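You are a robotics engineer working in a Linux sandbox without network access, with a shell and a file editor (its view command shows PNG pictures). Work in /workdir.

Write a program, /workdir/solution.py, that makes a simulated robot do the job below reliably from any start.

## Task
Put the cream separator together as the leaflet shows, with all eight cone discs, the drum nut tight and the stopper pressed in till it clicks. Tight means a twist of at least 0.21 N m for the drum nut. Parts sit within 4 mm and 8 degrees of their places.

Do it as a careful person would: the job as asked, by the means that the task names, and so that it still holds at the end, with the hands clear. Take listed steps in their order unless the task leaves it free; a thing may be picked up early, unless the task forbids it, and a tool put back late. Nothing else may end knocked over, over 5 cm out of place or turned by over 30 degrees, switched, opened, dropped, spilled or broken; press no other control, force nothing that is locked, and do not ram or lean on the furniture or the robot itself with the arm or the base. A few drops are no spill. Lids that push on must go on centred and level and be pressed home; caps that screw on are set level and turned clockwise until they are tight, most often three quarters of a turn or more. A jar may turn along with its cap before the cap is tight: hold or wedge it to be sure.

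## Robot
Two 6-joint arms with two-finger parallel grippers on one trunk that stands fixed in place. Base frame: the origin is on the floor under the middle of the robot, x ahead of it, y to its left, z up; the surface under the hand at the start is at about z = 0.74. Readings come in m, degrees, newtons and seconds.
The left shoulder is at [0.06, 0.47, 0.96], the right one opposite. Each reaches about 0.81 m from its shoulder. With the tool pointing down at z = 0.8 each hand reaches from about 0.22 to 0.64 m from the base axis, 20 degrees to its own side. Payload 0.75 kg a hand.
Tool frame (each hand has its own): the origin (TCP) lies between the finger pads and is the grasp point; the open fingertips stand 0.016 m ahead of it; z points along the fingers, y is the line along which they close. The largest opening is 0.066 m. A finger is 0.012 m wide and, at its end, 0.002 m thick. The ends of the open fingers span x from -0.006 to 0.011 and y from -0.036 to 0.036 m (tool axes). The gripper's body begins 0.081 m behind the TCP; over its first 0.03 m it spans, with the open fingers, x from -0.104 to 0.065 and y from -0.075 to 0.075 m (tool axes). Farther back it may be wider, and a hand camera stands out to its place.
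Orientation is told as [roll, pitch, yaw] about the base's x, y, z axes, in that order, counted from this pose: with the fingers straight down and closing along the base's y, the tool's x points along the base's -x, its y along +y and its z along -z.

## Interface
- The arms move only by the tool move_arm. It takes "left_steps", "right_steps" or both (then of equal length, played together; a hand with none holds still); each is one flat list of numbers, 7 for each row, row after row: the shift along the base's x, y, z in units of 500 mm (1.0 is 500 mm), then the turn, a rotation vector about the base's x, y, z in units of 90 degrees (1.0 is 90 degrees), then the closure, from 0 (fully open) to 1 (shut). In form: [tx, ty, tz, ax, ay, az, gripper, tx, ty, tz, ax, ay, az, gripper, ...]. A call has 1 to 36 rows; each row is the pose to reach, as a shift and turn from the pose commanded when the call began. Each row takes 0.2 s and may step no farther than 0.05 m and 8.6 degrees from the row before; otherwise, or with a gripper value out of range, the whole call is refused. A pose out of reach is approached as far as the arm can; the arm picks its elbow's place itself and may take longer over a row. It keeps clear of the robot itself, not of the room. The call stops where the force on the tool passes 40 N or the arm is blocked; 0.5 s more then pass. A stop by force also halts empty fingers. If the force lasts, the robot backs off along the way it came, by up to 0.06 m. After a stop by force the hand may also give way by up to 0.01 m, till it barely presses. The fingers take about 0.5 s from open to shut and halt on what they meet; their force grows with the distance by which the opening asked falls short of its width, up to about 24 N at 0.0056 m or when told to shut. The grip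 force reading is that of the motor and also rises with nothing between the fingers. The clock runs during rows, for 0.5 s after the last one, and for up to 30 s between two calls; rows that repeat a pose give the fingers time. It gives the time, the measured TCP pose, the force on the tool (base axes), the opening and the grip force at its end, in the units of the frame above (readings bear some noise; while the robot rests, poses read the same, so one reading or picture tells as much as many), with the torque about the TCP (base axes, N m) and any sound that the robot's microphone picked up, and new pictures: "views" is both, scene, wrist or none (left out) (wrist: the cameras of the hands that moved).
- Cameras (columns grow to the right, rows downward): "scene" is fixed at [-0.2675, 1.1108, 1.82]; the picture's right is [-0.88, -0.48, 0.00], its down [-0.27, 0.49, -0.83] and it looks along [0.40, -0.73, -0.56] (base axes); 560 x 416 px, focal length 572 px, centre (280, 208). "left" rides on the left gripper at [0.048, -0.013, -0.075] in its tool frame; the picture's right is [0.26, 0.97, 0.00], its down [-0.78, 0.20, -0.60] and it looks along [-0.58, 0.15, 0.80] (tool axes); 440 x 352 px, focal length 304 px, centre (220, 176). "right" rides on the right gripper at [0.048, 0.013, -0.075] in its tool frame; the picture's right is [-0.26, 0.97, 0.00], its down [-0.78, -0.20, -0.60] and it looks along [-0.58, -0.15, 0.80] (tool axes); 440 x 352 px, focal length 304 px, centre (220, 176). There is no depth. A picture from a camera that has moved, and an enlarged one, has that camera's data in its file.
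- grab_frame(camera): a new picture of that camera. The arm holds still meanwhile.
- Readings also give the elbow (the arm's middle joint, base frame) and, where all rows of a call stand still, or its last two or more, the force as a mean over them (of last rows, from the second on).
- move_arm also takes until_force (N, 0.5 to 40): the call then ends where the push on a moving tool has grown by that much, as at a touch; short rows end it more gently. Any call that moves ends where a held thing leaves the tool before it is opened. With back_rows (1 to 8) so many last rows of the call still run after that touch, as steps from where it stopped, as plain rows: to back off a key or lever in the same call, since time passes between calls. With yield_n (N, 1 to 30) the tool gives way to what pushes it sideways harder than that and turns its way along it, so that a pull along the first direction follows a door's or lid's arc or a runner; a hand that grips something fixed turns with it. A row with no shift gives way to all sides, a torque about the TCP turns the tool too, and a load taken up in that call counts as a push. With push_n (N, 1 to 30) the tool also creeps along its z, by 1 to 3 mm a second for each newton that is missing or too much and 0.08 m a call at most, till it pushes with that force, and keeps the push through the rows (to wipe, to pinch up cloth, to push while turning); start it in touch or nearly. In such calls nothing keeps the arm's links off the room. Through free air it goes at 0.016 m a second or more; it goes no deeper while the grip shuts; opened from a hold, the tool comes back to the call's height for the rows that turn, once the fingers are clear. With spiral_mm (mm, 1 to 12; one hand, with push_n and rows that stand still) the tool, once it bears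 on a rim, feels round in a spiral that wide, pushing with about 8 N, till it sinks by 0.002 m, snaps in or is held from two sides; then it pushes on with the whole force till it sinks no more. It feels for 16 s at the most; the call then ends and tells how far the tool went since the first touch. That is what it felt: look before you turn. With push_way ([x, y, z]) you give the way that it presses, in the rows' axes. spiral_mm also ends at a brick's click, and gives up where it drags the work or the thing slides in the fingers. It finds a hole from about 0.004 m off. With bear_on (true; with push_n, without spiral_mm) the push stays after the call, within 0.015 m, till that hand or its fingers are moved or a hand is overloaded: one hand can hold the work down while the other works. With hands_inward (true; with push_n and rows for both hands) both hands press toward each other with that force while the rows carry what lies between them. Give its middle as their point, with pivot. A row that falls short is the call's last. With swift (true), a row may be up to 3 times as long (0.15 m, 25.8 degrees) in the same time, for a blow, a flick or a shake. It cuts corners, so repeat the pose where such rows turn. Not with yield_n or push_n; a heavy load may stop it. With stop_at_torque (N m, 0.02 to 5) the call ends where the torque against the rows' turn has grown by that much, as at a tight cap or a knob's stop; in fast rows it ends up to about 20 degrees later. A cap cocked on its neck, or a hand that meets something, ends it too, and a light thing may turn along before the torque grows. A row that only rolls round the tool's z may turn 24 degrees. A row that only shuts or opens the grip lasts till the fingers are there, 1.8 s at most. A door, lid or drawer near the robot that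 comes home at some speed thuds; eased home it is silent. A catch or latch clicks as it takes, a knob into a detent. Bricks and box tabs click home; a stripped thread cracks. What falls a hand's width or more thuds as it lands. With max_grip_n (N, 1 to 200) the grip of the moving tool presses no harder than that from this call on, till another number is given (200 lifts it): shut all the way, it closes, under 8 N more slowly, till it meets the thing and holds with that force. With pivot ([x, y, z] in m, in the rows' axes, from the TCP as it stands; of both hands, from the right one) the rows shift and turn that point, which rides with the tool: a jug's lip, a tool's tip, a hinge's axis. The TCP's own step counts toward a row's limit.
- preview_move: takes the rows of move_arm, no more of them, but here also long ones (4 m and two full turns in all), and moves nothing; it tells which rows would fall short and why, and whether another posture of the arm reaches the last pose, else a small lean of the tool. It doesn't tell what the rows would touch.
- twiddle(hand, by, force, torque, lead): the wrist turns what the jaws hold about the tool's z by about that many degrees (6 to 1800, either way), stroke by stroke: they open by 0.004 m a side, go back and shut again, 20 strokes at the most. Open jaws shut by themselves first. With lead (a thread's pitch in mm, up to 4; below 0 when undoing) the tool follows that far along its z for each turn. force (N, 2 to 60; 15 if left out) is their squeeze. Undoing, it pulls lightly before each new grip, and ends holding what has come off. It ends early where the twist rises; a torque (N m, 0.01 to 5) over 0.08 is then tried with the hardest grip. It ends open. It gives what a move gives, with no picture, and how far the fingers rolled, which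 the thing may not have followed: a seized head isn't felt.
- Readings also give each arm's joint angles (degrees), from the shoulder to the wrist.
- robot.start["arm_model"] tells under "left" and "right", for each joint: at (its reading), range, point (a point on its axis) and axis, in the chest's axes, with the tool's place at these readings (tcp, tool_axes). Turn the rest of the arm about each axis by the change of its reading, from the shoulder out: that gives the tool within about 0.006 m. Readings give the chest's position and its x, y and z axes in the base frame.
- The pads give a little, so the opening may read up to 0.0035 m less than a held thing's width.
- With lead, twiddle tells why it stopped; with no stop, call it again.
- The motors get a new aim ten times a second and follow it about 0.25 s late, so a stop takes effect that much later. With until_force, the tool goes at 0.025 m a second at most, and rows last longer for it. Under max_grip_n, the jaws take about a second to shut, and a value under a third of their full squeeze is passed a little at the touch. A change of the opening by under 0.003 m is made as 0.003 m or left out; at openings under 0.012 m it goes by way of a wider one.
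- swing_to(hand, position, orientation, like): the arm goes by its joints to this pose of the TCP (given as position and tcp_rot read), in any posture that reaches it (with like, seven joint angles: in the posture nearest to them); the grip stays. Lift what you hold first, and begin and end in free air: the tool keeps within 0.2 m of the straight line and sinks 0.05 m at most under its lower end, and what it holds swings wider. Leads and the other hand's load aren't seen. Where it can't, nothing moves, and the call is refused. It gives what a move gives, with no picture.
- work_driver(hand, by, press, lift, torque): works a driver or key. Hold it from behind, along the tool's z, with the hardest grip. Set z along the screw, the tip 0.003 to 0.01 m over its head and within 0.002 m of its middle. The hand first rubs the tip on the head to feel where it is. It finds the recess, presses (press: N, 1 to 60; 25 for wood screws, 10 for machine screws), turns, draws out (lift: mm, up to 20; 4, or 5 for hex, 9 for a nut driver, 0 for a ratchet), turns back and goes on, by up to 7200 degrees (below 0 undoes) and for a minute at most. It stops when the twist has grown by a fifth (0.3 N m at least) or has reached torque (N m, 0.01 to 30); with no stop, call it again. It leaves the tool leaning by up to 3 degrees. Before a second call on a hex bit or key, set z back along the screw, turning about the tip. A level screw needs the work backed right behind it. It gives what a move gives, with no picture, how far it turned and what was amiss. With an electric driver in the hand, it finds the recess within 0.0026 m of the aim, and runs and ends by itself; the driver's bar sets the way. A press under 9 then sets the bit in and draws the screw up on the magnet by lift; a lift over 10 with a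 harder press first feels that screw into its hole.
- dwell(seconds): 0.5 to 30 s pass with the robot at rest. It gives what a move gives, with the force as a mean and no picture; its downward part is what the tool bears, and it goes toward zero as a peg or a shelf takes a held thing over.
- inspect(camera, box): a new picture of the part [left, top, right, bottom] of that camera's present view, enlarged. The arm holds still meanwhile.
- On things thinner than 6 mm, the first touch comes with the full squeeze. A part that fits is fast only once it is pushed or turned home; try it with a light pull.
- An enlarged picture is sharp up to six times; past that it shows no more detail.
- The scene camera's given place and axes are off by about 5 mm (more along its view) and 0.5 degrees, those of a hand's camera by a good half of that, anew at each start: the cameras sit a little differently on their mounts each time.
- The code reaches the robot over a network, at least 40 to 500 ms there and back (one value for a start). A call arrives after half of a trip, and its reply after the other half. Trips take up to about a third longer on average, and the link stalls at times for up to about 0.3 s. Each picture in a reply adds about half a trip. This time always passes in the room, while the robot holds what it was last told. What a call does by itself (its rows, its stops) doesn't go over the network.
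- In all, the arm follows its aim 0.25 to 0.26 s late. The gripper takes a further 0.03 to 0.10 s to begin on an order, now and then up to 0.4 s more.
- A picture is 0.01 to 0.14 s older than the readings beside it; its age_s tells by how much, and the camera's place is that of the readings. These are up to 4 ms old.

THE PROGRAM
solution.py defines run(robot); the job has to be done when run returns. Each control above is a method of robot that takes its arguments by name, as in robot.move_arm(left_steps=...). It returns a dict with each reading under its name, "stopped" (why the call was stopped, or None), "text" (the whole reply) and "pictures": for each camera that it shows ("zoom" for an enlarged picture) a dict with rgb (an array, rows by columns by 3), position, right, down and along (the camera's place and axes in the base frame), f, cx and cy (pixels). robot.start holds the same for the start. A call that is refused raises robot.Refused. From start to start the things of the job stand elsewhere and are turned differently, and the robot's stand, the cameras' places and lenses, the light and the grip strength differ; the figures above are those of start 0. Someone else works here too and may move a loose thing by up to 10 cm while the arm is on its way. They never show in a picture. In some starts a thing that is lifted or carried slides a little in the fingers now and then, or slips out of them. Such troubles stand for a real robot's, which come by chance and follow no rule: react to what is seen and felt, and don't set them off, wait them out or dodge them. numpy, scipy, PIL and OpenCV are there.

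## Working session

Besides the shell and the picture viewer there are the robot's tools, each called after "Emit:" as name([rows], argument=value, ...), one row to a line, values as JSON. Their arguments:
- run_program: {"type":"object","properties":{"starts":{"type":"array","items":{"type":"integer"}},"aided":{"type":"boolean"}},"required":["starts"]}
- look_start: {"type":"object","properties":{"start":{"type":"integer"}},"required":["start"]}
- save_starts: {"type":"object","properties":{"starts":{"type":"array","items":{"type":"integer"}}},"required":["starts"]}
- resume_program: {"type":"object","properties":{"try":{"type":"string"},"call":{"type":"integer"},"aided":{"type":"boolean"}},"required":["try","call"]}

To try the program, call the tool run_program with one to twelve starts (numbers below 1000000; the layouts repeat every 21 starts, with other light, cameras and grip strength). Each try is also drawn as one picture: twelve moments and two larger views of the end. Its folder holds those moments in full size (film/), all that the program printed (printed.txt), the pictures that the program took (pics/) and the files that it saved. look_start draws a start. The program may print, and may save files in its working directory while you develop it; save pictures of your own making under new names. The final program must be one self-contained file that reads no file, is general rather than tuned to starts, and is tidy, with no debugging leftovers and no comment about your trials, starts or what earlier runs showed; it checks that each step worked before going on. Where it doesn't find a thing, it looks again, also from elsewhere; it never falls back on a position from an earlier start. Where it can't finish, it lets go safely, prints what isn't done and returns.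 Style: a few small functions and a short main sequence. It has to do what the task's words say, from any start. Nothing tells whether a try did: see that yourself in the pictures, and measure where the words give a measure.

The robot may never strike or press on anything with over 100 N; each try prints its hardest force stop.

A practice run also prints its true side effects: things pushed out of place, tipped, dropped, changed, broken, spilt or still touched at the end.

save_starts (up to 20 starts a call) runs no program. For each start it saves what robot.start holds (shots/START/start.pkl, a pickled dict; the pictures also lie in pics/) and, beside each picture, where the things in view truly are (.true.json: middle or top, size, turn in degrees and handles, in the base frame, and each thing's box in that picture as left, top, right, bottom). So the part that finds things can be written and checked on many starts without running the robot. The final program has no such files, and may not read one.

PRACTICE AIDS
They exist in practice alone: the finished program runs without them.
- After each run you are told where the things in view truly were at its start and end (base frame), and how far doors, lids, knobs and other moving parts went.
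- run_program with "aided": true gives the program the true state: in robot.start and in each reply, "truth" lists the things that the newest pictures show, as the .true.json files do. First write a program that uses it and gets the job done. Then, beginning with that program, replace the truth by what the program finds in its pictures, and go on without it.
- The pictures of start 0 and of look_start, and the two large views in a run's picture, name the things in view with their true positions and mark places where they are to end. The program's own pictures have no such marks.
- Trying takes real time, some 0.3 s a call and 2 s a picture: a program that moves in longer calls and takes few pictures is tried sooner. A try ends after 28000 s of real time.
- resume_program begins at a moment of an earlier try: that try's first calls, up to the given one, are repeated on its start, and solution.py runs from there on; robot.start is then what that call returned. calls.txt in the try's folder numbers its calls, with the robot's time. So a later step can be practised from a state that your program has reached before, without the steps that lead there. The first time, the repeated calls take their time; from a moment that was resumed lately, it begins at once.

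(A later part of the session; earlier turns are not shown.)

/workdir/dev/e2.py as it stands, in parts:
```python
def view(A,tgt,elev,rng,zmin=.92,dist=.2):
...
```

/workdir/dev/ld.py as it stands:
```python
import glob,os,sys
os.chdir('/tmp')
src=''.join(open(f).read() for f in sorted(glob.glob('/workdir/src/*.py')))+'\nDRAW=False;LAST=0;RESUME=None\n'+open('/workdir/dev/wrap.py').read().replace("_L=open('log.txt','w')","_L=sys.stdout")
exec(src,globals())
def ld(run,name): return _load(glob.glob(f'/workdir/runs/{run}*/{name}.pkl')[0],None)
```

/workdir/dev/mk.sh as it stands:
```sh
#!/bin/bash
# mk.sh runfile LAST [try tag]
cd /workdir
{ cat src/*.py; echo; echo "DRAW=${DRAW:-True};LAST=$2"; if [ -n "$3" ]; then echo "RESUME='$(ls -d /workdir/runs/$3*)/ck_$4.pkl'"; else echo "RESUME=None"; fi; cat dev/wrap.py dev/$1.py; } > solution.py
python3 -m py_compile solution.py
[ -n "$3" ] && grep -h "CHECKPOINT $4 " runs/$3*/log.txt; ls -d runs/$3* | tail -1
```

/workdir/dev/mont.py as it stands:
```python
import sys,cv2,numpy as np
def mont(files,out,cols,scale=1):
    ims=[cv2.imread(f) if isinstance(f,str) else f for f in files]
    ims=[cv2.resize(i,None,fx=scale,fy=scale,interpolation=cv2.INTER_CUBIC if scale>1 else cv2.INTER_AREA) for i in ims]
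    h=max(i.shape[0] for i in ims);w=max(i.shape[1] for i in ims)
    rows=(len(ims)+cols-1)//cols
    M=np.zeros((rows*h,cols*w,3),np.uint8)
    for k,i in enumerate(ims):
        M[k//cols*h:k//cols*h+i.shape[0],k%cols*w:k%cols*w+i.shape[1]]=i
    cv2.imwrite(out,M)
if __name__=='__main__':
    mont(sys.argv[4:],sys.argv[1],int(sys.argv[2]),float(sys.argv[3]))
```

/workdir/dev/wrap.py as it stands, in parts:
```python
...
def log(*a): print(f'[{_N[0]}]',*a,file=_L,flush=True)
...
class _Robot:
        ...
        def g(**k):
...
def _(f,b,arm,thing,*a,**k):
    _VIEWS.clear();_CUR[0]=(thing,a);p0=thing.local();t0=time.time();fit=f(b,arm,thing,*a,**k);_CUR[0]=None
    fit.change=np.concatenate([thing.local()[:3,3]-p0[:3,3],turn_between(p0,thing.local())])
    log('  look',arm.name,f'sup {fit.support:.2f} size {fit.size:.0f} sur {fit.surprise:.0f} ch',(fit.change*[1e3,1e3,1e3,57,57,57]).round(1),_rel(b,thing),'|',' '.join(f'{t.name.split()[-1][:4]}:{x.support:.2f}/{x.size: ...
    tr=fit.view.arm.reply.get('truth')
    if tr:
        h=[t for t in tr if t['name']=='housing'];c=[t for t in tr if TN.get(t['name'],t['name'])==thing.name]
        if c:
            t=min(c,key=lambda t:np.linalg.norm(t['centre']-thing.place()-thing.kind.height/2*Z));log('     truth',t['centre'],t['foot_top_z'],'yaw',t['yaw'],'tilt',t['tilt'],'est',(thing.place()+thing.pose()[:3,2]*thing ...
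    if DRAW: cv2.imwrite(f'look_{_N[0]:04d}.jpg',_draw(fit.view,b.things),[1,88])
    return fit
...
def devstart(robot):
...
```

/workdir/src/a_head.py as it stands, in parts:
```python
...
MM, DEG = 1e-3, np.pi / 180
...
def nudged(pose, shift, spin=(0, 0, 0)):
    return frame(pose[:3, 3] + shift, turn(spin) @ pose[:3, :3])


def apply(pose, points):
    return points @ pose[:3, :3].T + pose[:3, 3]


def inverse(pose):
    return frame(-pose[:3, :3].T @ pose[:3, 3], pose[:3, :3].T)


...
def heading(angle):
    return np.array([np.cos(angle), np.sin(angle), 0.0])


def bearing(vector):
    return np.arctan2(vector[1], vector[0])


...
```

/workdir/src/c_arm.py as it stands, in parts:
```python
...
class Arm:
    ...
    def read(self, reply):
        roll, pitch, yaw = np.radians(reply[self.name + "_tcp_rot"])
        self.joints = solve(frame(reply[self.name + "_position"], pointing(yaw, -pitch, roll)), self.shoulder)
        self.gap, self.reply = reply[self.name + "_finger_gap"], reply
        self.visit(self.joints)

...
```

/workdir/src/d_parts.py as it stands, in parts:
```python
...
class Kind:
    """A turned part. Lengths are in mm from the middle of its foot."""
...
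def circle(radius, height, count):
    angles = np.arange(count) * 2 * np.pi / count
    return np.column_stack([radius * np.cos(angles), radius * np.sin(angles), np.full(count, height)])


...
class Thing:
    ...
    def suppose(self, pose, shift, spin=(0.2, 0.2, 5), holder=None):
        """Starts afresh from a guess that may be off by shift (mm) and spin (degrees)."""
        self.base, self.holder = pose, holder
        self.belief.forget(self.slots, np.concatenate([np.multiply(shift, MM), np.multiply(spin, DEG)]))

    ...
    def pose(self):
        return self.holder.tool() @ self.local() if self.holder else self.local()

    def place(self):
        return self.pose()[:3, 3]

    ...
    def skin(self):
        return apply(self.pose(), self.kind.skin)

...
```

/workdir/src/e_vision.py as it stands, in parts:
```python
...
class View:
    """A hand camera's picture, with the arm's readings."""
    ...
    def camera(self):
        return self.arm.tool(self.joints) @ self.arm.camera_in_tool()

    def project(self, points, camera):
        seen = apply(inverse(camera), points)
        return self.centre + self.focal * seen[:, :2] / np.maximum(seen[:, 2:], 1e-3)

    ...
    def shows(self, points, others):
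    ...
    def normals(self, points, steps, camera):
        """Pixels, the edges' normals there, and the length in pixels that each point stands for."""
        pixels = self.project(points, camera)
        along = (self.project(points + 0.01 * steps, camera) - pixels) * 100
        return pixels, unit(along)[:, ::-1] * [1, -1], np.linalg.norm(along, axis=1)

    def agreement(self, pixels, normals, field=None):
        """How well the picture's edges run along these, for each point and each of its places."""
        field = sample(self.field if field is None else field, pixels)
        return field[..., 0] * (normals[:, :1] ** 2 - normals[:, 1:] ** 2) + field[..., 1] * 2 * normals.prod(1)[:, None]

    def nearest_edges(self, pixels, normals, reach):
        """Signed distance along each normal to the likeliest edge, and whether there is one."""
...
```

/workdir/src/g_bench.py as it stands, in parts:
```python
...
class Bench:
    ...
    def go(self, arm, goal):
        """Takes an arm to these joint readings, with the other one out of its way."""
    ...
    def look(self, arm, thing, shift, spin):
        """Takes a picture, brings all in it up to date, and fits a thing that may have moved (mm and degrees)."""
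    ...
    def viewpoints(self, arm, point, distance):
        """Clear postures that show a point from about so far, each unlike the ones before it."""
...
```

View /workdir/dev/m.png

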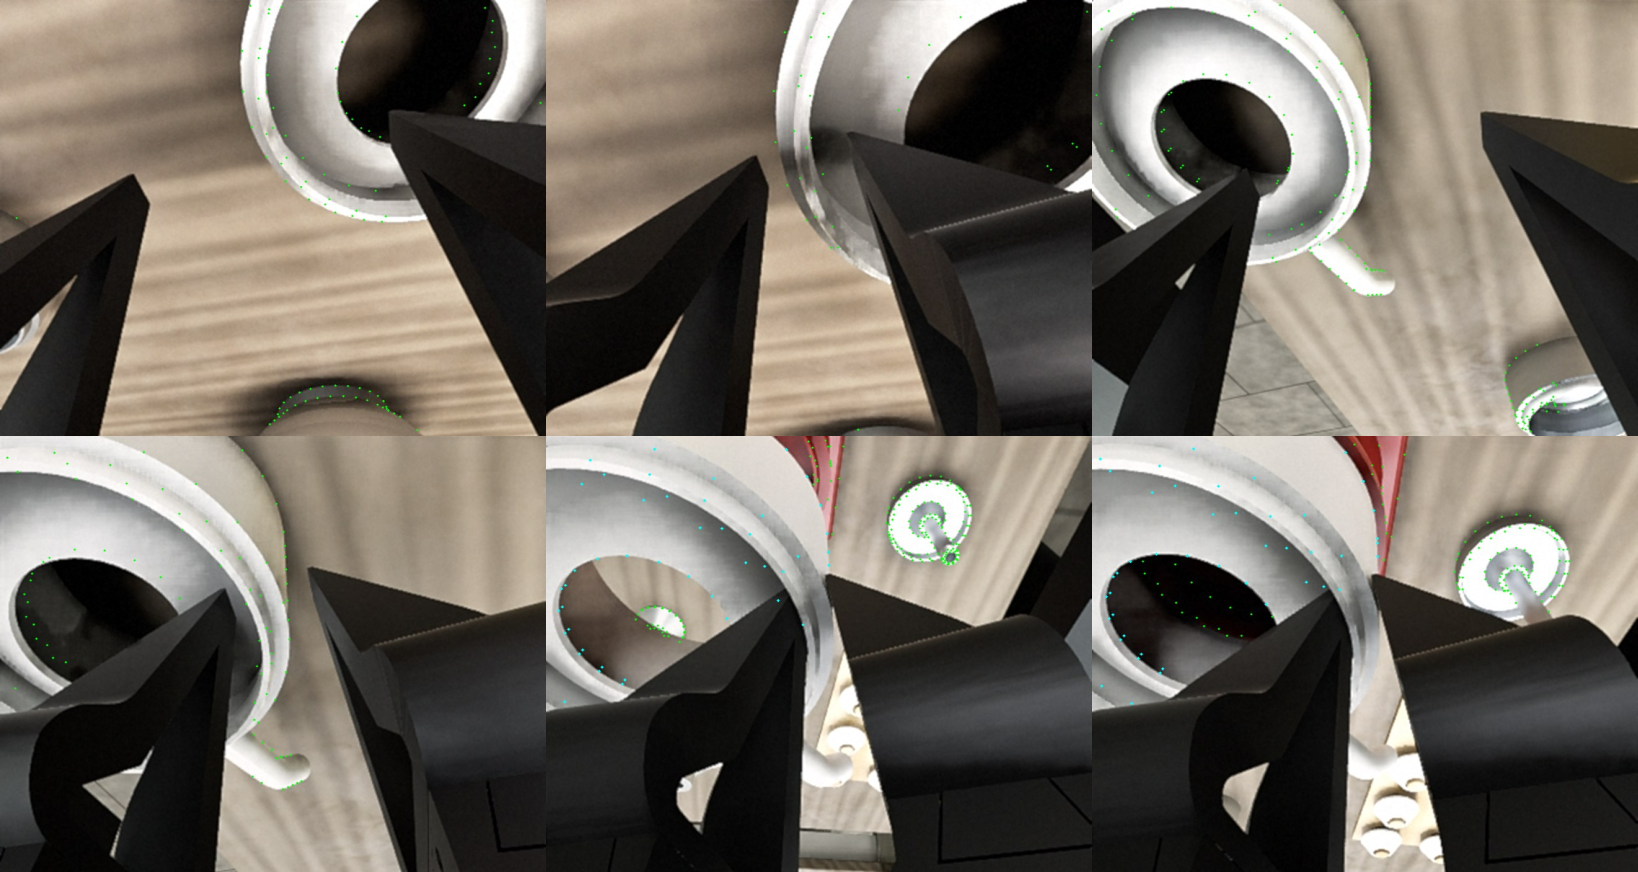

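```bash
cd /workdir && cat dev/shape.py | head -100; cat > dev/dv.py <<'E'
# dv.py out run:N ... : redo the look and draw densely
exec(open('/workdir/dev/ld.py').read())
def dense(view,t,things,scale=2):
    im=cv2.resize(view.rgb[...,::-1],None,fx=scale,fy=scale,interpolation=cv2.INTER_CUBIC).copy()
    cols=[(0,0,255),(0,200,0),(255,0,0),(0,200,255),(255,0,255),(255,255,0),(0,100,255),(120,0,120),(0,0,0),(0,255,150)]
    for k,(r,h) in enumerate(t.kind.corners):
        P=apply(t.pose(),circle(r,h,120));P=P[view.shows(P,{t,*things})]
        for u in view.project(P,view.camera()): cv2.circle(im,tuple(int(x) for x in np.round(((u+.5)*scale-.5)*16)),22,cols[k%10],-1,cv2.LINE_AA,4)
    return im
def getv(spec):
    run,n=spec.split(':');b,arm,pic,thing,a=ld(run,f'v_{int(n):04d}');return b,View(arm,pic),thing,a
if __name__=='__main__':
    ims=[]
    for spec in sys.argv[1:]:
        b,v,t,a=getv(spec);b.picture=lambda arm:v;f=b.look(v.arm,t,*a);ims.append(dense(v,t,b.things))
    while len(ims)%2: ims.append(ims[0]*0)
    cv2.imwrite('/workdir/dev/m.png',np.vstack([np.hstack(ims[i:i+2]) for i in range(0,len(ims),2)]))
E
sed -i 's/if DRAW: cv2.imwrite/if DRAW: cv2.imwrite/' dev/wrap.py; python3 dev/dv.py 031_start0:64 031_start4:50 031_start4:55 031_start4:62 | cut -c1-200
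```

```text
import pickle,sys,os
sys.path.insert(0,'dev')
from geo import *
from mont import mont
from scipy.optimize import least_squares
np.set_printoptions(precision=1,suppress=True,linewidth=200)
d=pickle.load(open('runs/005_start1/log.pkl','rb'));th=np.load('dev/th1.npy')
V={}
for l in d['log']:
    r=l['rep'];p=r.get('pictures',{}).get('zoom')
    if p is None: continue
    c=Cam(p);c.pos,c.A,_,_=truecam(th,l['q'],'right',np.array(r['right_position']),R_of(r['right_tcp_rot']),c.pos,c.A)
    V.setdefault(l['tag'],[]).append(c)
C={t['name']:np.r_[t['centre'][:2],t['foot_top_z'][0]] for t in d['start']['truth']}
C.update(housing=[.526,-.298,.74],nut=[.554,-.071,.74],float=[.531,-.148,.74],stopper=[.625,-.499,.74],bowl=[.655,-.818,.74]);C['spindle']=C['housing']
def fit(name,prof,edges,fixed=(),Ls=(14,10,6,4,3,2),views=None,c0=None):
    """prof: list of (r,z) with names or numbers; params dict"""
    cams=views or V[name];c0=np.array(C[name] if c0 is None else c0,float)
    pts,par=prof;keys=[k for k in par if k not in fixed]
    def P(x):
        v=dict(par);v.update(zip(keys,x))
        return np.array([[eval(str(a),{},v) for a in p] for p in pts])*1e-3
    nk=len(keys);x=np.r_[[par[k] for k in keys],0,0,np.zeros(6*len(cams))].astype(float);x0=x.copy()
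    base=[(c.pos.copy(),c.A.copy()) for c in cams]
    def setc(x,i):
        y=x[nk+2+6*i:nk+8+6*i];c=c0+np.r_[x[nk:nk+2],0]*1e-3;Q=rot(np.radians(y[3:]))
        cams[i].pos=c+Q@(base[i][0]-c)+y[:3]*1e-3;cams[i].A=base[i][1]@Q.T;return c
    # coarse shift
    for i,cam in enumerate(cams):
        c=setc(x,i);Pp,T,ids=contour(P(x[:nk]),edges,cam.pos-c,.001)
        g=cv2.GaussianBlur(cam.im,(0,0),2.5);gx,gy=cv2.Sobel(g,-1,1,0)/8,cv2.Sobel(g,-1,0,1)/8
        uv=cam.proj(Pp+c);t=cam.proj(Pp+c+1e-4*T)-uv;t/=np.linalg.norm(t,axis=1,keepdims=True);best=(-1,)
        z=((Pp+c-cam.pos)@cam.A[2]).mean();W=int(min(.02 if name in('bowl','housing','stopper','spindle') else .008,1)*cam.f/z)
        for du in range(-W,W+1,2):
            for dv in range(-W,W+1,2):
                u=np.clip((uv[:,0]+du).astype(int),0,439);v=np.clip((uv[:,1]+dv).astype(int),0,351)
                s=np.minimum(np.linalg.norm(gx[v,u]*t[:,1:]-gy[v,u]*t[:,:1],axis=1),6).sum()
                if s>best[0]: best=(s,du,dv)
        x[nk+2+6*i:nk+5+6*i]=-(cam.A[0]*best[1]+cam.A[1]*best[2])*z/cam.f*1e3
    for L in Ls:
        obs=[]
        for i,cam in enumerate(cams):
            c=setc(x,i);pr=P(x[:nk]);Pp,T,ids=contour(pr,edges,cam.pos-c,.0015)
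            m,n,ok,_=search(cam,Pp+c,T,L,name!='stopper' and name!='x')
            Pp,ids=Pp[ok],ids[ok];a=np.arctan2(Pp[:,1],Pp[:,0]);j=ids%100
            j2=np.where(ids>=100,np.minimum(j+1,len(pr)-1),j);f=np.where(ids>=100,(Pp[:,2]-pr[j,1])/(pr[j2,1]-pr[j,1]+1e-12),0)
            obs.append((a,j,j2,f,m[ok],n[ok]))
        def res(x):
            pr=P(x[:nk]);o=[]
            for i,(a,j,j2,f,m,n) in enumerate(obs):
                c=setc(x,i);rz=pr[j]*(1-f[:,None])+pr[j2]*f[:,None]
                o.append(((cams[i].proj(np.c_[rz[:,0]*np.cos(a),rz[:,0]*np.sin(a),rz[:,1]]+c)-m)*n).sum(1))
            y=x[nk+2:].reshape(-1,6)
            return np.concatenate(o),np.r_[(x[:nk]-x0[:nk])/4,(y/[1,1,1,.3,.3,.3]).ravel()]
        for _ in range(3):
            w=1/np.sqrt(1+(res(x)[0]/(L*.25))**2)
            def f2(x):
                a,b=res(x);return np.r_[a*w,b]
            x=least_squares(f2,x).x
    print(name,' '.join(f'{k}={v:.1f}' for k,v in zip(keys,x)),'c',np.round(c0[:2]*1e3+x[nk:nk+2],1),'med %.2f'%np.median(abs(res(x)[0])),'shift',abs(x[nk+2:].reshape(-1,6)[:,:3]).max().round(1))
    ims=[]
    for i,cam in enumerate(cams):
        c=setc(x,i);Pp,T,ids=contour(P(x[:nk]),edges,cam.pos-c,.002)
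        im=cv2.resize(cam.rgb[...,::-1].copy(),None,fx=1.4,fy=1.4,interpolation=cv2.INTER_CUBIC)
        for u in (cam.proj(Pp+c)+.5)*1.4-.5: cv2.circle(im,(int(u[0]*16),int(u[1]*16)),12,(0,255,0),-1,cv2.LINE_AA,4)
        ims.append(im)
    for c,b in zip(cams,base): c.fit=(c.pos,c.A);c.pos,c.A=b
    return ims
S={
'drum hood':(([('a',0),('a','h1'),('b','h2'),('b','H-.7'),('b-.7','H'),('c','H'),('c','H-4')],dict(a=34.5,h1=34,b=18.5,h2=54,H=75,c=7.5)),[0,1,2,3,5],('a','H')),
'necked top disc':(([('a',0),('a','t'),('b','h'),('b','H'),('c','H'),('c',15)],dict(a=29,t=1.2,b=14.5,h=18,H=38,c=12)),[0,1,2,3,4],('a',)),
'nut':(([('a',0),('a','H'),('c','H'),('c',0)],dict(a=14,H=11,c=6.5)),[0,1,2,3],()),
'cone disc':(([('a',0),('a','t'),('b','H'),('c','H'),('c',16),('p',16),('p','Z'),(0,'Z')],dict(a=29,t=1.2,b=15,H=18,c=11.5,p=9.5,Z=20)),[0,1,2,3,6],('a',)),
'float':(([('a',0),('a','H-1.5'),('a-1.5','H'),(0,'H')],dict(a=25,H=15)),[0,1],()),
'drum base':(([('a',0),('a','h'),('b','h'),('b','f'),('c','f'),('d','g'),('e','g'),('e','H-1'),('e-1','H'),('i','H'),('i',80)],dict(a=39,h=17,b=36.5,f=6,c=16,d=9.5,g=20,e=6.5,H=95,i=4.5)),[0,1,2,3,4,5,7,9],('a',)),
'disc carrier':(([('a',0),('a','t'),('b','h'),('c','h'),('c','H-1'),('c-1','H'),('i','H'),('i',20)],dict(a=29,t=1.2,b=14.5,h=18,c=10,H=58,i=7.3)),[1,2,4,6],('a',)),
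'sealing ring':(([('a',0),('a','H'),('b','H'),('b',0)],dict(a=35,b=31,H=4)),[0,1,2,3],('a',)),
'cream spout':(([('a',0),('a','h'),('b2','h'),('b','H'),('c','H'),('c','f'),('i','f'),('i','f-2')],dict(a=54,h=26,b=50,b2=50,H=33,c=47,f=18,i=21)),[0,1,2,3,4,5,6],('a',)),
'skim milk spout':(([('a',0),('a','h'),('b2','h'),('b','H'),('c','H'),('c','f'),('i','f'),('i','f-2')],dict(a=54,h=72,b=50,b2=50,H=79,c=47,f=62,i=23)),[0,1,2,3,4,5,6],('a',)),
'float chamber':(([('a',0),('a','h'),('b2','h'),('b','H'),('c','H'),('c','f'),('d','f'),('d','g'),('e','g'),('e','f'),('i','f')],dict(a=54,h=34,b=50,b2=50,H=41,c=47,f=12,d=33,e=30.5,g=15,i=3)),[0,1,2,3,4,7,8,10],('a',)),
'bowl':(([('f',0),('f','g'),('a-12','H-45'),('a-3','H-22'),('a','H'),('b','H'),(70,30),(10,14),('s','k'),('i','k')],dict(f=54,g=12,a=92,b=88.5,H=88,s=10,i=7,k=28)),[0,4,5,8,9],('f',)),
'housing':(([('k',12),('w',20),('w',92),('a','h0'),('a','h'),('b','h'),('b','H'),('c','H'),('c','f'),('d','f+2'),(0,'f+2')],dict(k=62,w=50,a=58,h0=104,h=116,b=50,H=124,c=47,f=110,d=18)),[0,4,6,7,9],()),
'stopper':(([(6,30),('s',30),('s','g-4'),('a','g'),('a','H-2'),('a-2','H'),(0,'H')],dict(s=6,a=12,g=80,H=98)),[3,4],()),
}
if __name__=='__main__':
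    ims=[]
    for n in S:
        if any(n.startswith(a) for a in sys.argv[1:]): ims+=fit(n,*S[n])
    mont(ims,'dev/m.png',3)
[0]   look right sup 0.42 size 441 sur 1 ch [ 0.6  0.8 -0.5  0.3 -0.2 -2. ] skim milk spout rel [-172.1 -299.3   -0.5] lean [-0.1 -0.3] | 
[0]      truth [0.274, -0.526, 0.779] [0.74, 0.819] yaw 139.0 tilt 0 est [0.3021, -0.5511, 0.779]
[0]   look right sup 0.50 size 860 sur 0 ch [-0.5  0.3 -0.4 -0.3 -0.1  0.2] skim milk spout rel [-195.6 -216.7   -0. ] lean [-0.1  0.2] | 
[0]      truth [0.284, -0.502, 0.779] [0.74, 0.819] yaw -80.0 tilt 0 est [0.2728, -0.4643, 0.7795]
[0]   look right sup 0.44 size 604 sur 0 ch [ 0.  -0.3  0.2 -0.1  0.  -0. ] skim milk spout rel [-195.6 -217.     0.2] lean [-0.1  0.3] | 
[0]      truth [0.284, -0.502, 0.779] [0.74, 0.819] yaw -80.0 tilt 0 est [0.2728, -0.4645, 0.7797]
[0]   look right sup 0.43 size 356 sur 0 ch [ 0.  -0.1 -0.1 -0.  -0.2  0.2] skim milk spout rel [  0.3   1.5 231.4] lean [-0.1 -0.2] | hous:0.71/143/1
[0]      truth [0.451, -0.22, 1.008] [0.965, 1.051] yaw 126.0 tilt 2 est [0.4686, -0.2464, 1.0109]
```

View /workdir/dev/m.png

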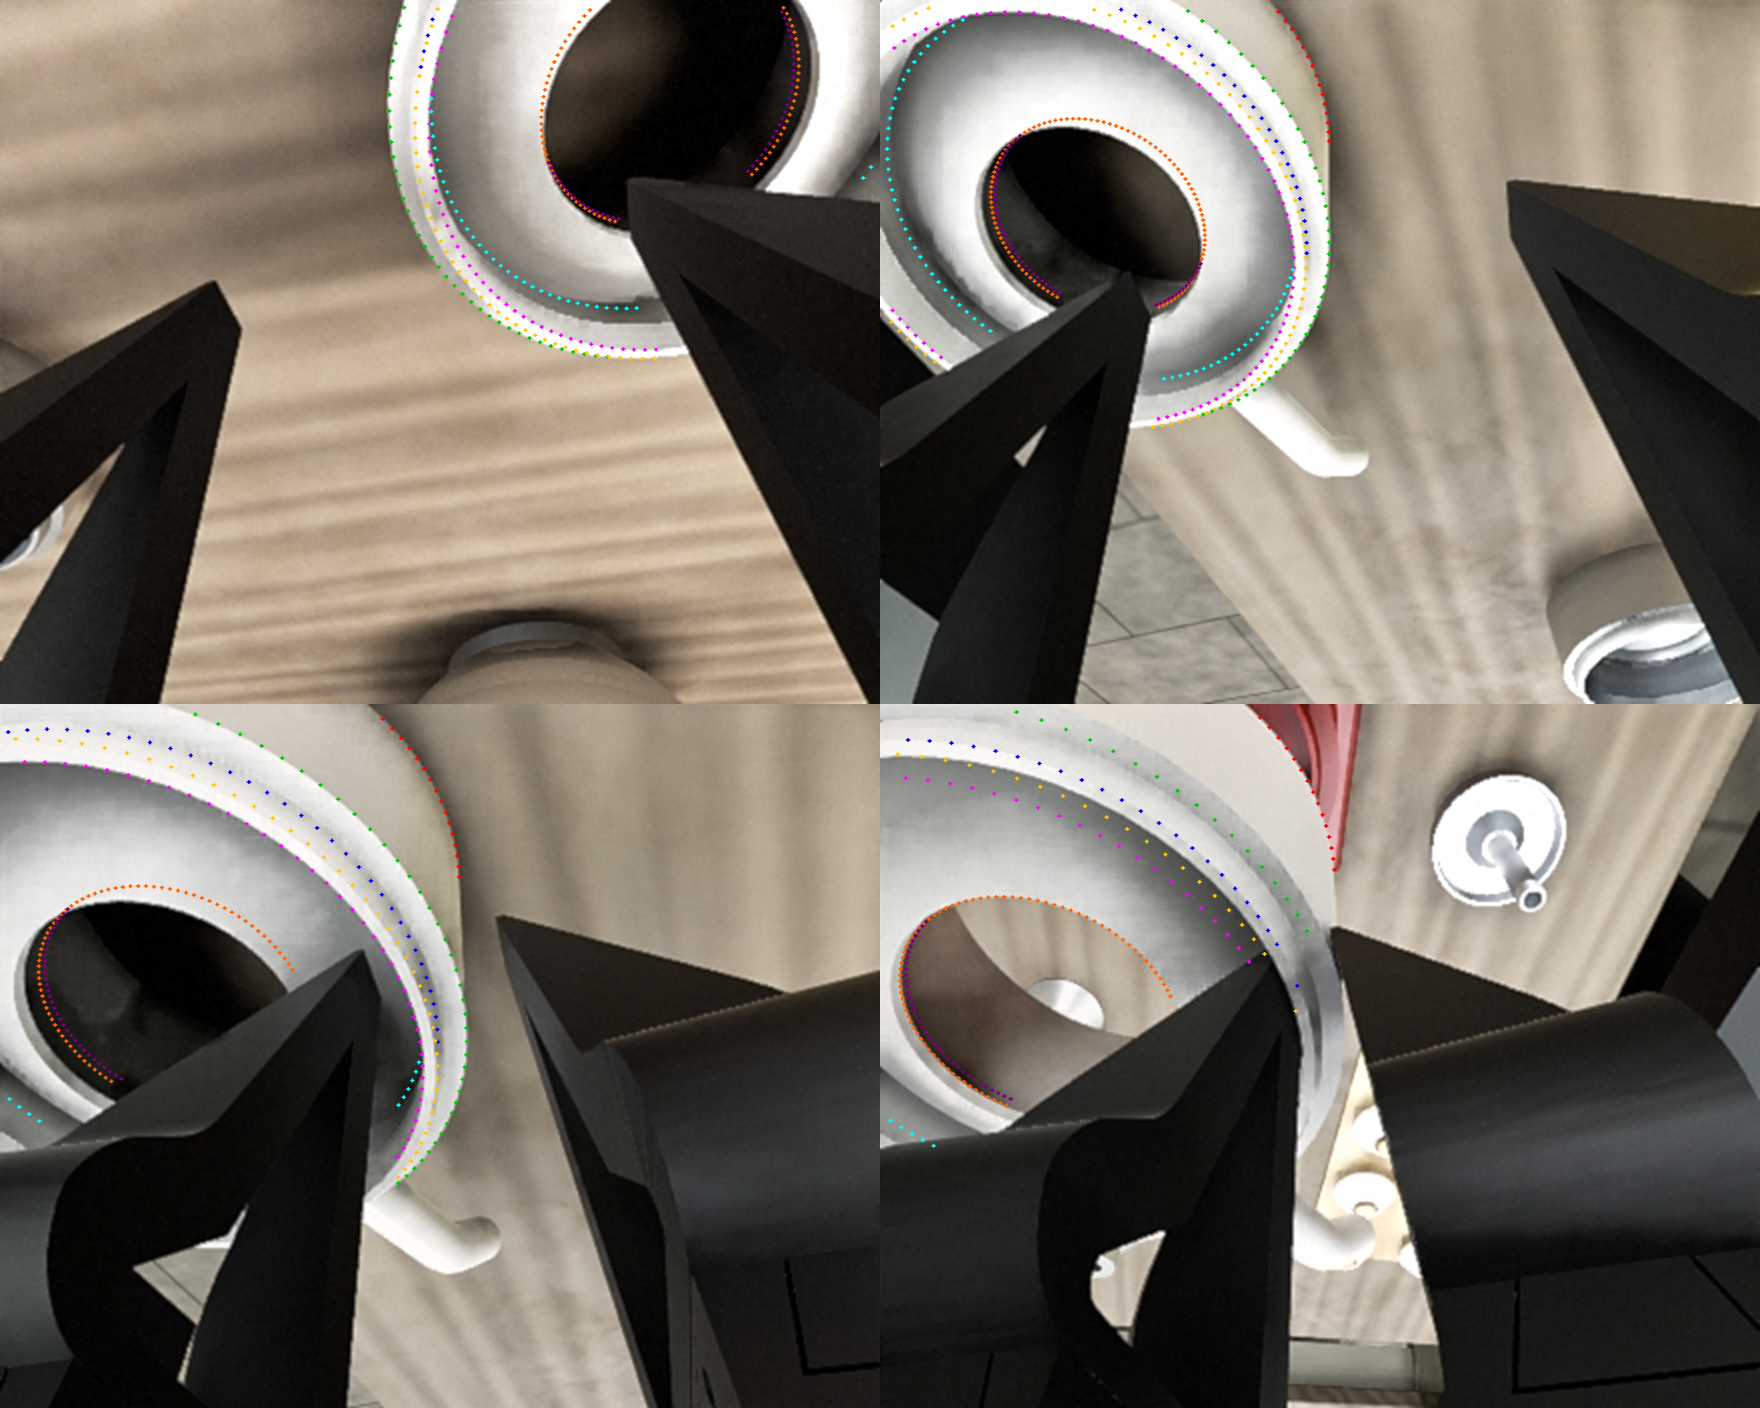

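```bash
cd /workdir && cat > dev/r8.py <<'E'
def run(robot):
    bench,first=devstart(robot)
    for name in ['skim milk spout','cream spout','float chamber','bowl','float','stopper','housing']:
        t=[t for t in bench.things if t.name==name][0];arm=bench.right
        if name=='float' and t.place()[1]>0: arm=bench.left
        log('STEP 0',name)
        for j in list(itertools.islice(bench.viewpoints(arm,t.place()+0.7*t.kind.height*Z,0.2 if name in('bowl','housing') else 0.15),7)):
            bench.go(arm,j);bench.look(arm,t,(3,3,.3),(.2,.2,2))
E
DRAW=True dev/mk.sh r8 20 031_start4 14
```

```text
[46] CHECKPOINT 14 149s
runs/031_start4
```

Emit:
resume_program(try="031_start4", call=46, aided=true)

```text
start 4: the program ran to its end; ended at 377 s after 104 calls; force stops 0; side effects: none; picture: runs/032_start4/film.png
truly, at the start (base frame, m): drum base middle [0.311, -0.202, 0.787], turned 31.0 degrees; sealing ring middle [0.33, -0.334, 0.754], turned -89.0 degrees; disc carrier middle [0.597, -0.036, 0.769], turned 110.0 degrees; cone disc middle [0.262, 0.218, 0.771], turned -94.0 degrees; cone disc middle [0.256, 0.132, 0.771], turned -94.0 degrees; cone disc middle [0.25, 0.046, 0.771], turned -94.0 degrees; cone disc middle [0.244, -0.039, 0.771], turned -94.0 degrees; cone disc middle [0.348, 0.212, 0.771], turned -94.0 degrees; cone disc middle [0.342, 0.126, 0.771], turned -94.0 degrees; cone disc middle [0.336, 0.04, 0.771], turned -94.0 degrees; cone disc middle [0.33, -0.046, 0.771], turned -94.0 degrees; necked top disc middle [0.637, -0.193, 0.759], turned 158.0 degrees; drum hood middle [0.581, 0.193, 0.777], turned 161.0 degrees; skim milk spout middle [0.284, -0.502, 0.779], turned -80.0 degrees; cream spout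 middle [0.481, -0.45, 0.756], turned -62.0 degrees; float chamber middle [0.404, -0.785, 0.76], turned 153.0 degrees
truly, at the end (base frame, m): drum base middle [0.311, -0.202, 0.787], turned 31.0 degrees; sealing ring middle [0.33, -0.334, 0.754], turned -89.0 degrees; disc carrier middle [0.597, -0.036, 0.769], turned 110.0 degrees; cone disc middle [0.262, 0.218, 0.771], turned -94.0 degrees; cone disc middle [0.256, 0.132, 0.771], turned -94.0 degrees; cone disc middle [0.25, 0.046, 0.771], turned -94.0 degrees; cone disc middle [0.244, -0.039, 0.771], turned -94.0 degrees; cone disc middle [0.348, 0.212, 0.771], turned -94.0 degrees; cone disc middle [0.342, 0.126, 0.771], turned -94.0 degrees; cone disc middle [0.336, 0.04, 0.771], turned -94.0 degrees; cone disc middle [0.33, -0.046, 0.771], turned -94.0 degrees; necked top disc middle [0.637, -0.193, 0.759], turned 158.0 degrees; drum hood middle [0.581, 0.193, 0.777], turned 161.0 degrees; skim milk spout middle [0.284, -0.502, 0.779], turned -80.0 degrees; cream spout middle [0.481, -0.45, 0.756], turned -62.0 degrees; float chamber middle [0.404, -0.785, 0.76], turned 153.0 degrees
```

```bash
cd /workdir && grep "STEP\|look" runs/032_start4/log.txt | cut -c1-130 | awk '/STEP/{printf "\n%s: ",$0} /look/{printf "%s%s ",$1,$5}'; cat > dev/dw.py <<'E'
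# dw.py scale cols specs: cropped dense overlays
_a=__name__;__name__='x';exec(open('/workdir/dev/dv.py').read());__name__=_a
def crop(im,v,t,size=400):
    u=(v.project(t.skin(),v.camera())+.5)*2;lo,hi=np.maximum(u.min(0),0),np.minimum(u.max(0),[880,704]);c=(lo+hi)/2;h=(hi-lo).max()/2+10
    return cv2.warpAffine(im,np.array([[size/2/h,0,size/2-c[0]*size/2/h],[0,size/2/h,size/2-c[1]*size/2/h]]),(size,size),flags=cv2.INTER_AREA)
def sheet(ims,cols):
    while len(ims)%cols: ims.append(ims[0]*0)
    cv2.imwrite('/workdir/dev/m.png',np.vstack([np.hstack(ims[i:i+cols]) for i in range(0,len(ims),cols)]))
if __name__=='__main__':
    ims=[];log=lambda *a:0
    for spec in sys.argv[3:]:
        b,v,t,a=getv(spec);b.picture=lambda arm:v;f=b.look(v.arm,t,*a);ims.append(crop(dense(v,t,b.things),v,t,int(sys.argv[1])))
    sheet(ims,int(sys.argv[2]))
E
```

```text
[46] STEP 0 skim milk spout: [49]0.47 [51]0.50 [53]0.45 [56]0.45 [59]0.40 [61]0.47 [63]0.52 
[63] STEP 0 cream spout: [65]0.63 [67]0.63 [69]0.60 [71]0.66 [73]0.65 [75]0.67 [77]0.60 
[77] STEP 0 float chamber: [79]0.47 [81]0.51 [83]0.50 [86]0.61 [88]0.54 [91]0.51 [93]0.52 
[93] STEP 0 bowl: [95]0.28 [97]0.40 [99]0.31 [101]0.29 [103]0.33 [105]0.45 [107]0.33 
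[107] STEP 0 float: [110]0.75 [112]0.76 [114]0.93 [116]0.73 [118]0.78 [120]0.81 [122]0.65 
[122] STEP 0 stopper: [124]0.67 [126]0.76 [128]0.72 [130]0.89 [132]0.67 [134]0.73 [136]0.77 
[136] STEP 0 housing: [138]0.65 [140]0.62 [142]0.65 [144]0.70 [146]0.58 [148]0.70 [150]0.75 
```

```bash
cd /workdir && python3 dev/dw.py 450 4 032_start4:{49,53,59,63,65,69,73,77,79,83,88,93}
```

```text
(no output)
```

View /workdir/dev/m.png

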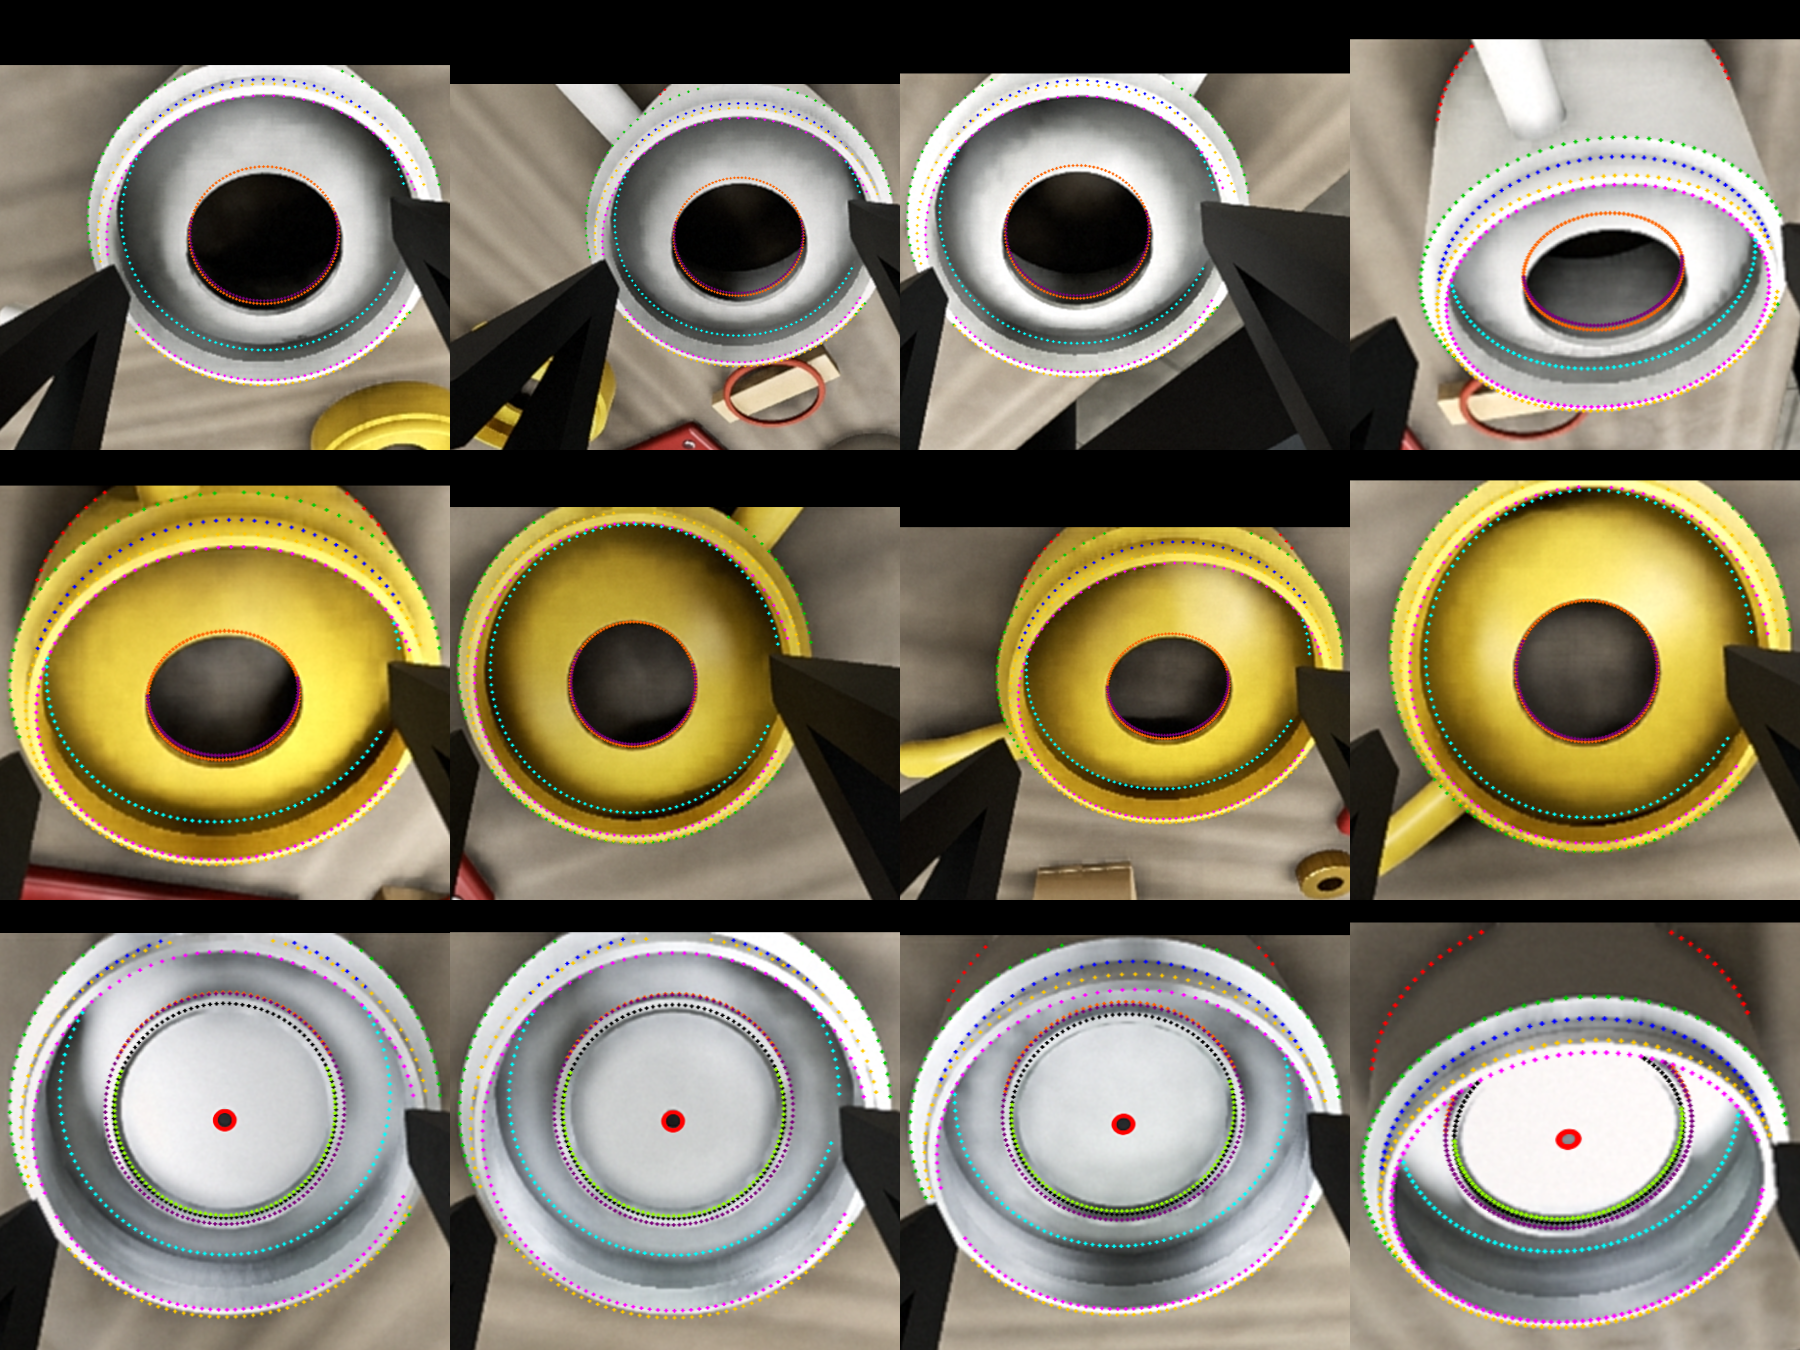

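```bash
cd /workdir && cat > dev/refit.py <<'E'
_b=__name__;__name__='x';exec(open('/workdir/dev/dw.py').read());__name__=_b
from scipy.optimize import least_squares
log=lambda *a:0
def refit(specs,pts,par,use,fixed=(),reaches=(6,4,3,2,2),cones=()):
    V=[]
    for s in specs:
        b,v,t,a=getv(s);b.picture=lambda arm:v;b.look(v.arm,t,*a);V.append((b,v,t,t.pose(),v.camera()))
    keys=[k for k in par if k not in fixed];nk=len(keys);x=np.r_[[par[k] for k in keys],np.zeros(6*len(V))].astype(float);x0=x.copy()
    P=lambda x:np.array([[eval(str(a),{},{**par,**dict(zip(keys,x))}) for a in p] for p in pts],float)
    pose=lambda x,i:nudged(V[i][3],x[nk+6*i:nk+6*i+3]*MM,x[nk+6*i+3:nk+6*i+6]*DEG)
    A=np.arange(120)*3*DEG
    def pt(pr,j,k,f,a): rz=(pr[j]*(1-f[:,None])+pr[k]*f[:,None])*MM;return np.c_[rz[:,0]*np.cos(a),rz[:,0]*np.sin(a),rz[:,1]]
    for reach in reaches:
        obs=[];pr=P(x);kind=Kind(pr.tolist());sup={}
        for i,(b,v,t,_,cam) in enumerate(V):
            t.kind=kind;t.suppose(pose(x,i),(0,0,0));eye=apply(inverse(t.pose()),cam[:3,3])
            j=np.repeat(use,120);k=j.copy();f=j*0.;a=np.tile(A,len(use));st=np.cross(Z,pt(pr,j,k,f,a))*.05
            for c in cones:
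                (r0,z0),(r1,z1)=pr[c:c+2]*MM;cs=(r0+(r1-r0)*(eye[2]-z0)/(z1-z0))/np.hypot(*eye[:2])
                for sg in (1,-1) if abs(cs)<.95 else ():
                    an=bearing(eye)+sg*np.arccos(cs);j=np.r_[j,[c]*10];k=np.r_[k,[c+1]*10];f=np.r_[f,np.linspace(.05,.95,10)];a=np.r_[a,[an]*10];st=np.r_[st,[((r1-r0)*heading(an)+(z1-z0)*Z)*.1]*10]
            W=apply(t.pose(),pt(pr,j,k,f,a));ok=v.shows(W,{t,*b.things})
            px,n,_=v.normals(W[ok],st[ok]@t.pose()[:3,:3].T,cam);g,fd=v.nearest_edges(px,n,reach)
            ag=v.agreement(px,n)[:,0]*fd/(1+g**4)
            for u in set(zip(j[ok],k[ok])): sup.setdefault(u,[]).extend(ag[(j[ok]==u[0])&(k[ok]==u[1])])
            obs.append(((j[ok][fd],k[ok][fd],f[ok][fd],a[ok][fd]),(px+g[:,None]*n)[fd],n[fd]))
        def res(x):
            pr=P(x);return np.concatenate([((V[i][1].project(apply(pose(x,i),pt(pr,*o)),V[i][4])-m)*n).sum(1) for i,(o,m,n) in enumerate(obs)])
        for _ in range(3):
            w=1/(1+(res(x)/(reach*.3))**2)
            x=least_squares(lambda x:np.r_[res(x)*w,(x[:nk]-x0[:nk])/2,(x[nk:].reshape(-1,6)/[.7,.7,.7,.2,.2,.2]).ravel()],x).x
    print(t.name,' '.join(f'{k}={v:.1f}' for k,v in zip(keys,x)),'med %.2f'%np.median(abs(res(x))),'shift',x[nk:].reshape(-1,6).mean(0),'\n  sup',' '.join(f'{a}{"-" if b!=a else ""}:{np.mean(s):.2f}/{len(s)}' for (a,b),s in sorted(sup.items())))
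    ims=[]
    for i,(b,v,t,_,cam) in enumerate(V):
        t.kind=Kind(P(x).tolist());t.kind.corners=t.kind.profile[use];t.suppose(pose(x,i),(0,0,0));ims.append(crop(dense(v,t,b.things),v,t,450))
    return ims
R=lambda *n:[f'032_start4:{k}' for k in n]
SP=[('a',0),('a','h'),('b','h'),('b','H'),('c','H'),('c','k'),(51,'k'),(51,'f'),('i','f'),('i','f-t')]
J={'skim':lambda:refit(R(49,51,53,56,59,61,63)+['031_start4:50','031_start4:55','031_start0:64'],SP,dict(a=54,h=72,b=49.5,H=79,c=46.5,k=69,f=66.5,i=24.3,t=2),[0,1,2,3,4,5,8,9],('a','H'),cones=[0]),
'cream':lambda:refit(R(65,67,69,71,73,75,77),SP,dict(a=54,h=25.5,b=49.5,H=32.7,c=46.5,k=22.5,f=18.5,i=20.2,t=2),[0,1,2,3,4,5,8,9],('a',),cones=[0]),
'chamber':lambda:refit(R(79,81,83,86,88,91,93),SP[:8]+[('d','f'),('d','g'),('e','g'),('e','f'),('i','f')],dict(a=54,h=33.8,b=49.5,H=41.1,c=46.5,k=31,f=12.6,d=33,e=30.5,g=15,i=2.7),[0,1,2,3,4,5,7,8,9,10,11,12],('a',),cones=[0]),
'bowl':lambda:refit(R(95,97,99,101,103,105,107),[(54,0),(54,10),(75.8,30),(84.5,45),(87.6,60),(89.2,75),('a','H'),('b','H'),(84,60),(72,31),(50,14),('s','f'),('s','k'),('i','k'),('i',0)],dict(a=91.5,H=88.3,b=87.5,s=9,f=14,k=29.5,i=6.5),[6,7,11,12,13],()),
}
if __name__=='__main__':
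    ims=[]
    for n in sys.argv[1:]: ims+=J[n]()[::2][:4]
    sheet(ims,4)
E
python3 dev/refit.py skim cream chamber bowl
```

```text
skim milk spout h=71.9 b=49.8 c=46.6 k=69.1 f=67.0 i=24.3 t=0.0 med 0.26 shift [-0.  -0.1 -0.2  0.  -0.   0. ] 
  sup 0:0.95/65 0-:0.85/112 1:0.85/502 2:0.46/244 3:0.30/844 4:0.82/885 5:0.87/637 8:0.79/1070 9:0.79/1070
cream spout h=25.7 b=49.7 H=32.7 c=46.6 k=22.8 f=19.8 i=20.8 t=3.2 med 0.17 shift [ 0.   0.  -0.2  0.1 -0.   0. ] 
  sup 0:0.82/129 0-:0.81/100 1:0.86/413 2:0.73/200 3:0.48/737 4:0.90/773 5:0.93/552 8:0.86/840 9:0.90/482
float chamber h=33.8 b=49.6 H=40.5 c=46.7 k=30.8 f=12.1 d=33.3 e=31.1 g=17.5 i=2.5 med 0.20 shift [-0.  -0.   0.1  0.   0.   0. ] 
  sup 0:0.42/47 0-:0.71/89 1:0.96/389 2:0.74/164 3:0.50/679 4:0.74/749 5:0.58/564 7:0.51/428 8:0.59/223 9:0.71/817 10:0.68/831 11:0.19/561 12:0.96/840
bowl a=92.2 H=88.5 b=87.4 s=8.0 f=12.9 k=29.4 i=8.0 med 0.17 shift [ 0.  -0.1 -0.  -0.  -0.  -0. ] 
  sup 6:0.62/478 7:0.94/503 11:0.16/580 12:0.88/785 13:0.88/785
```

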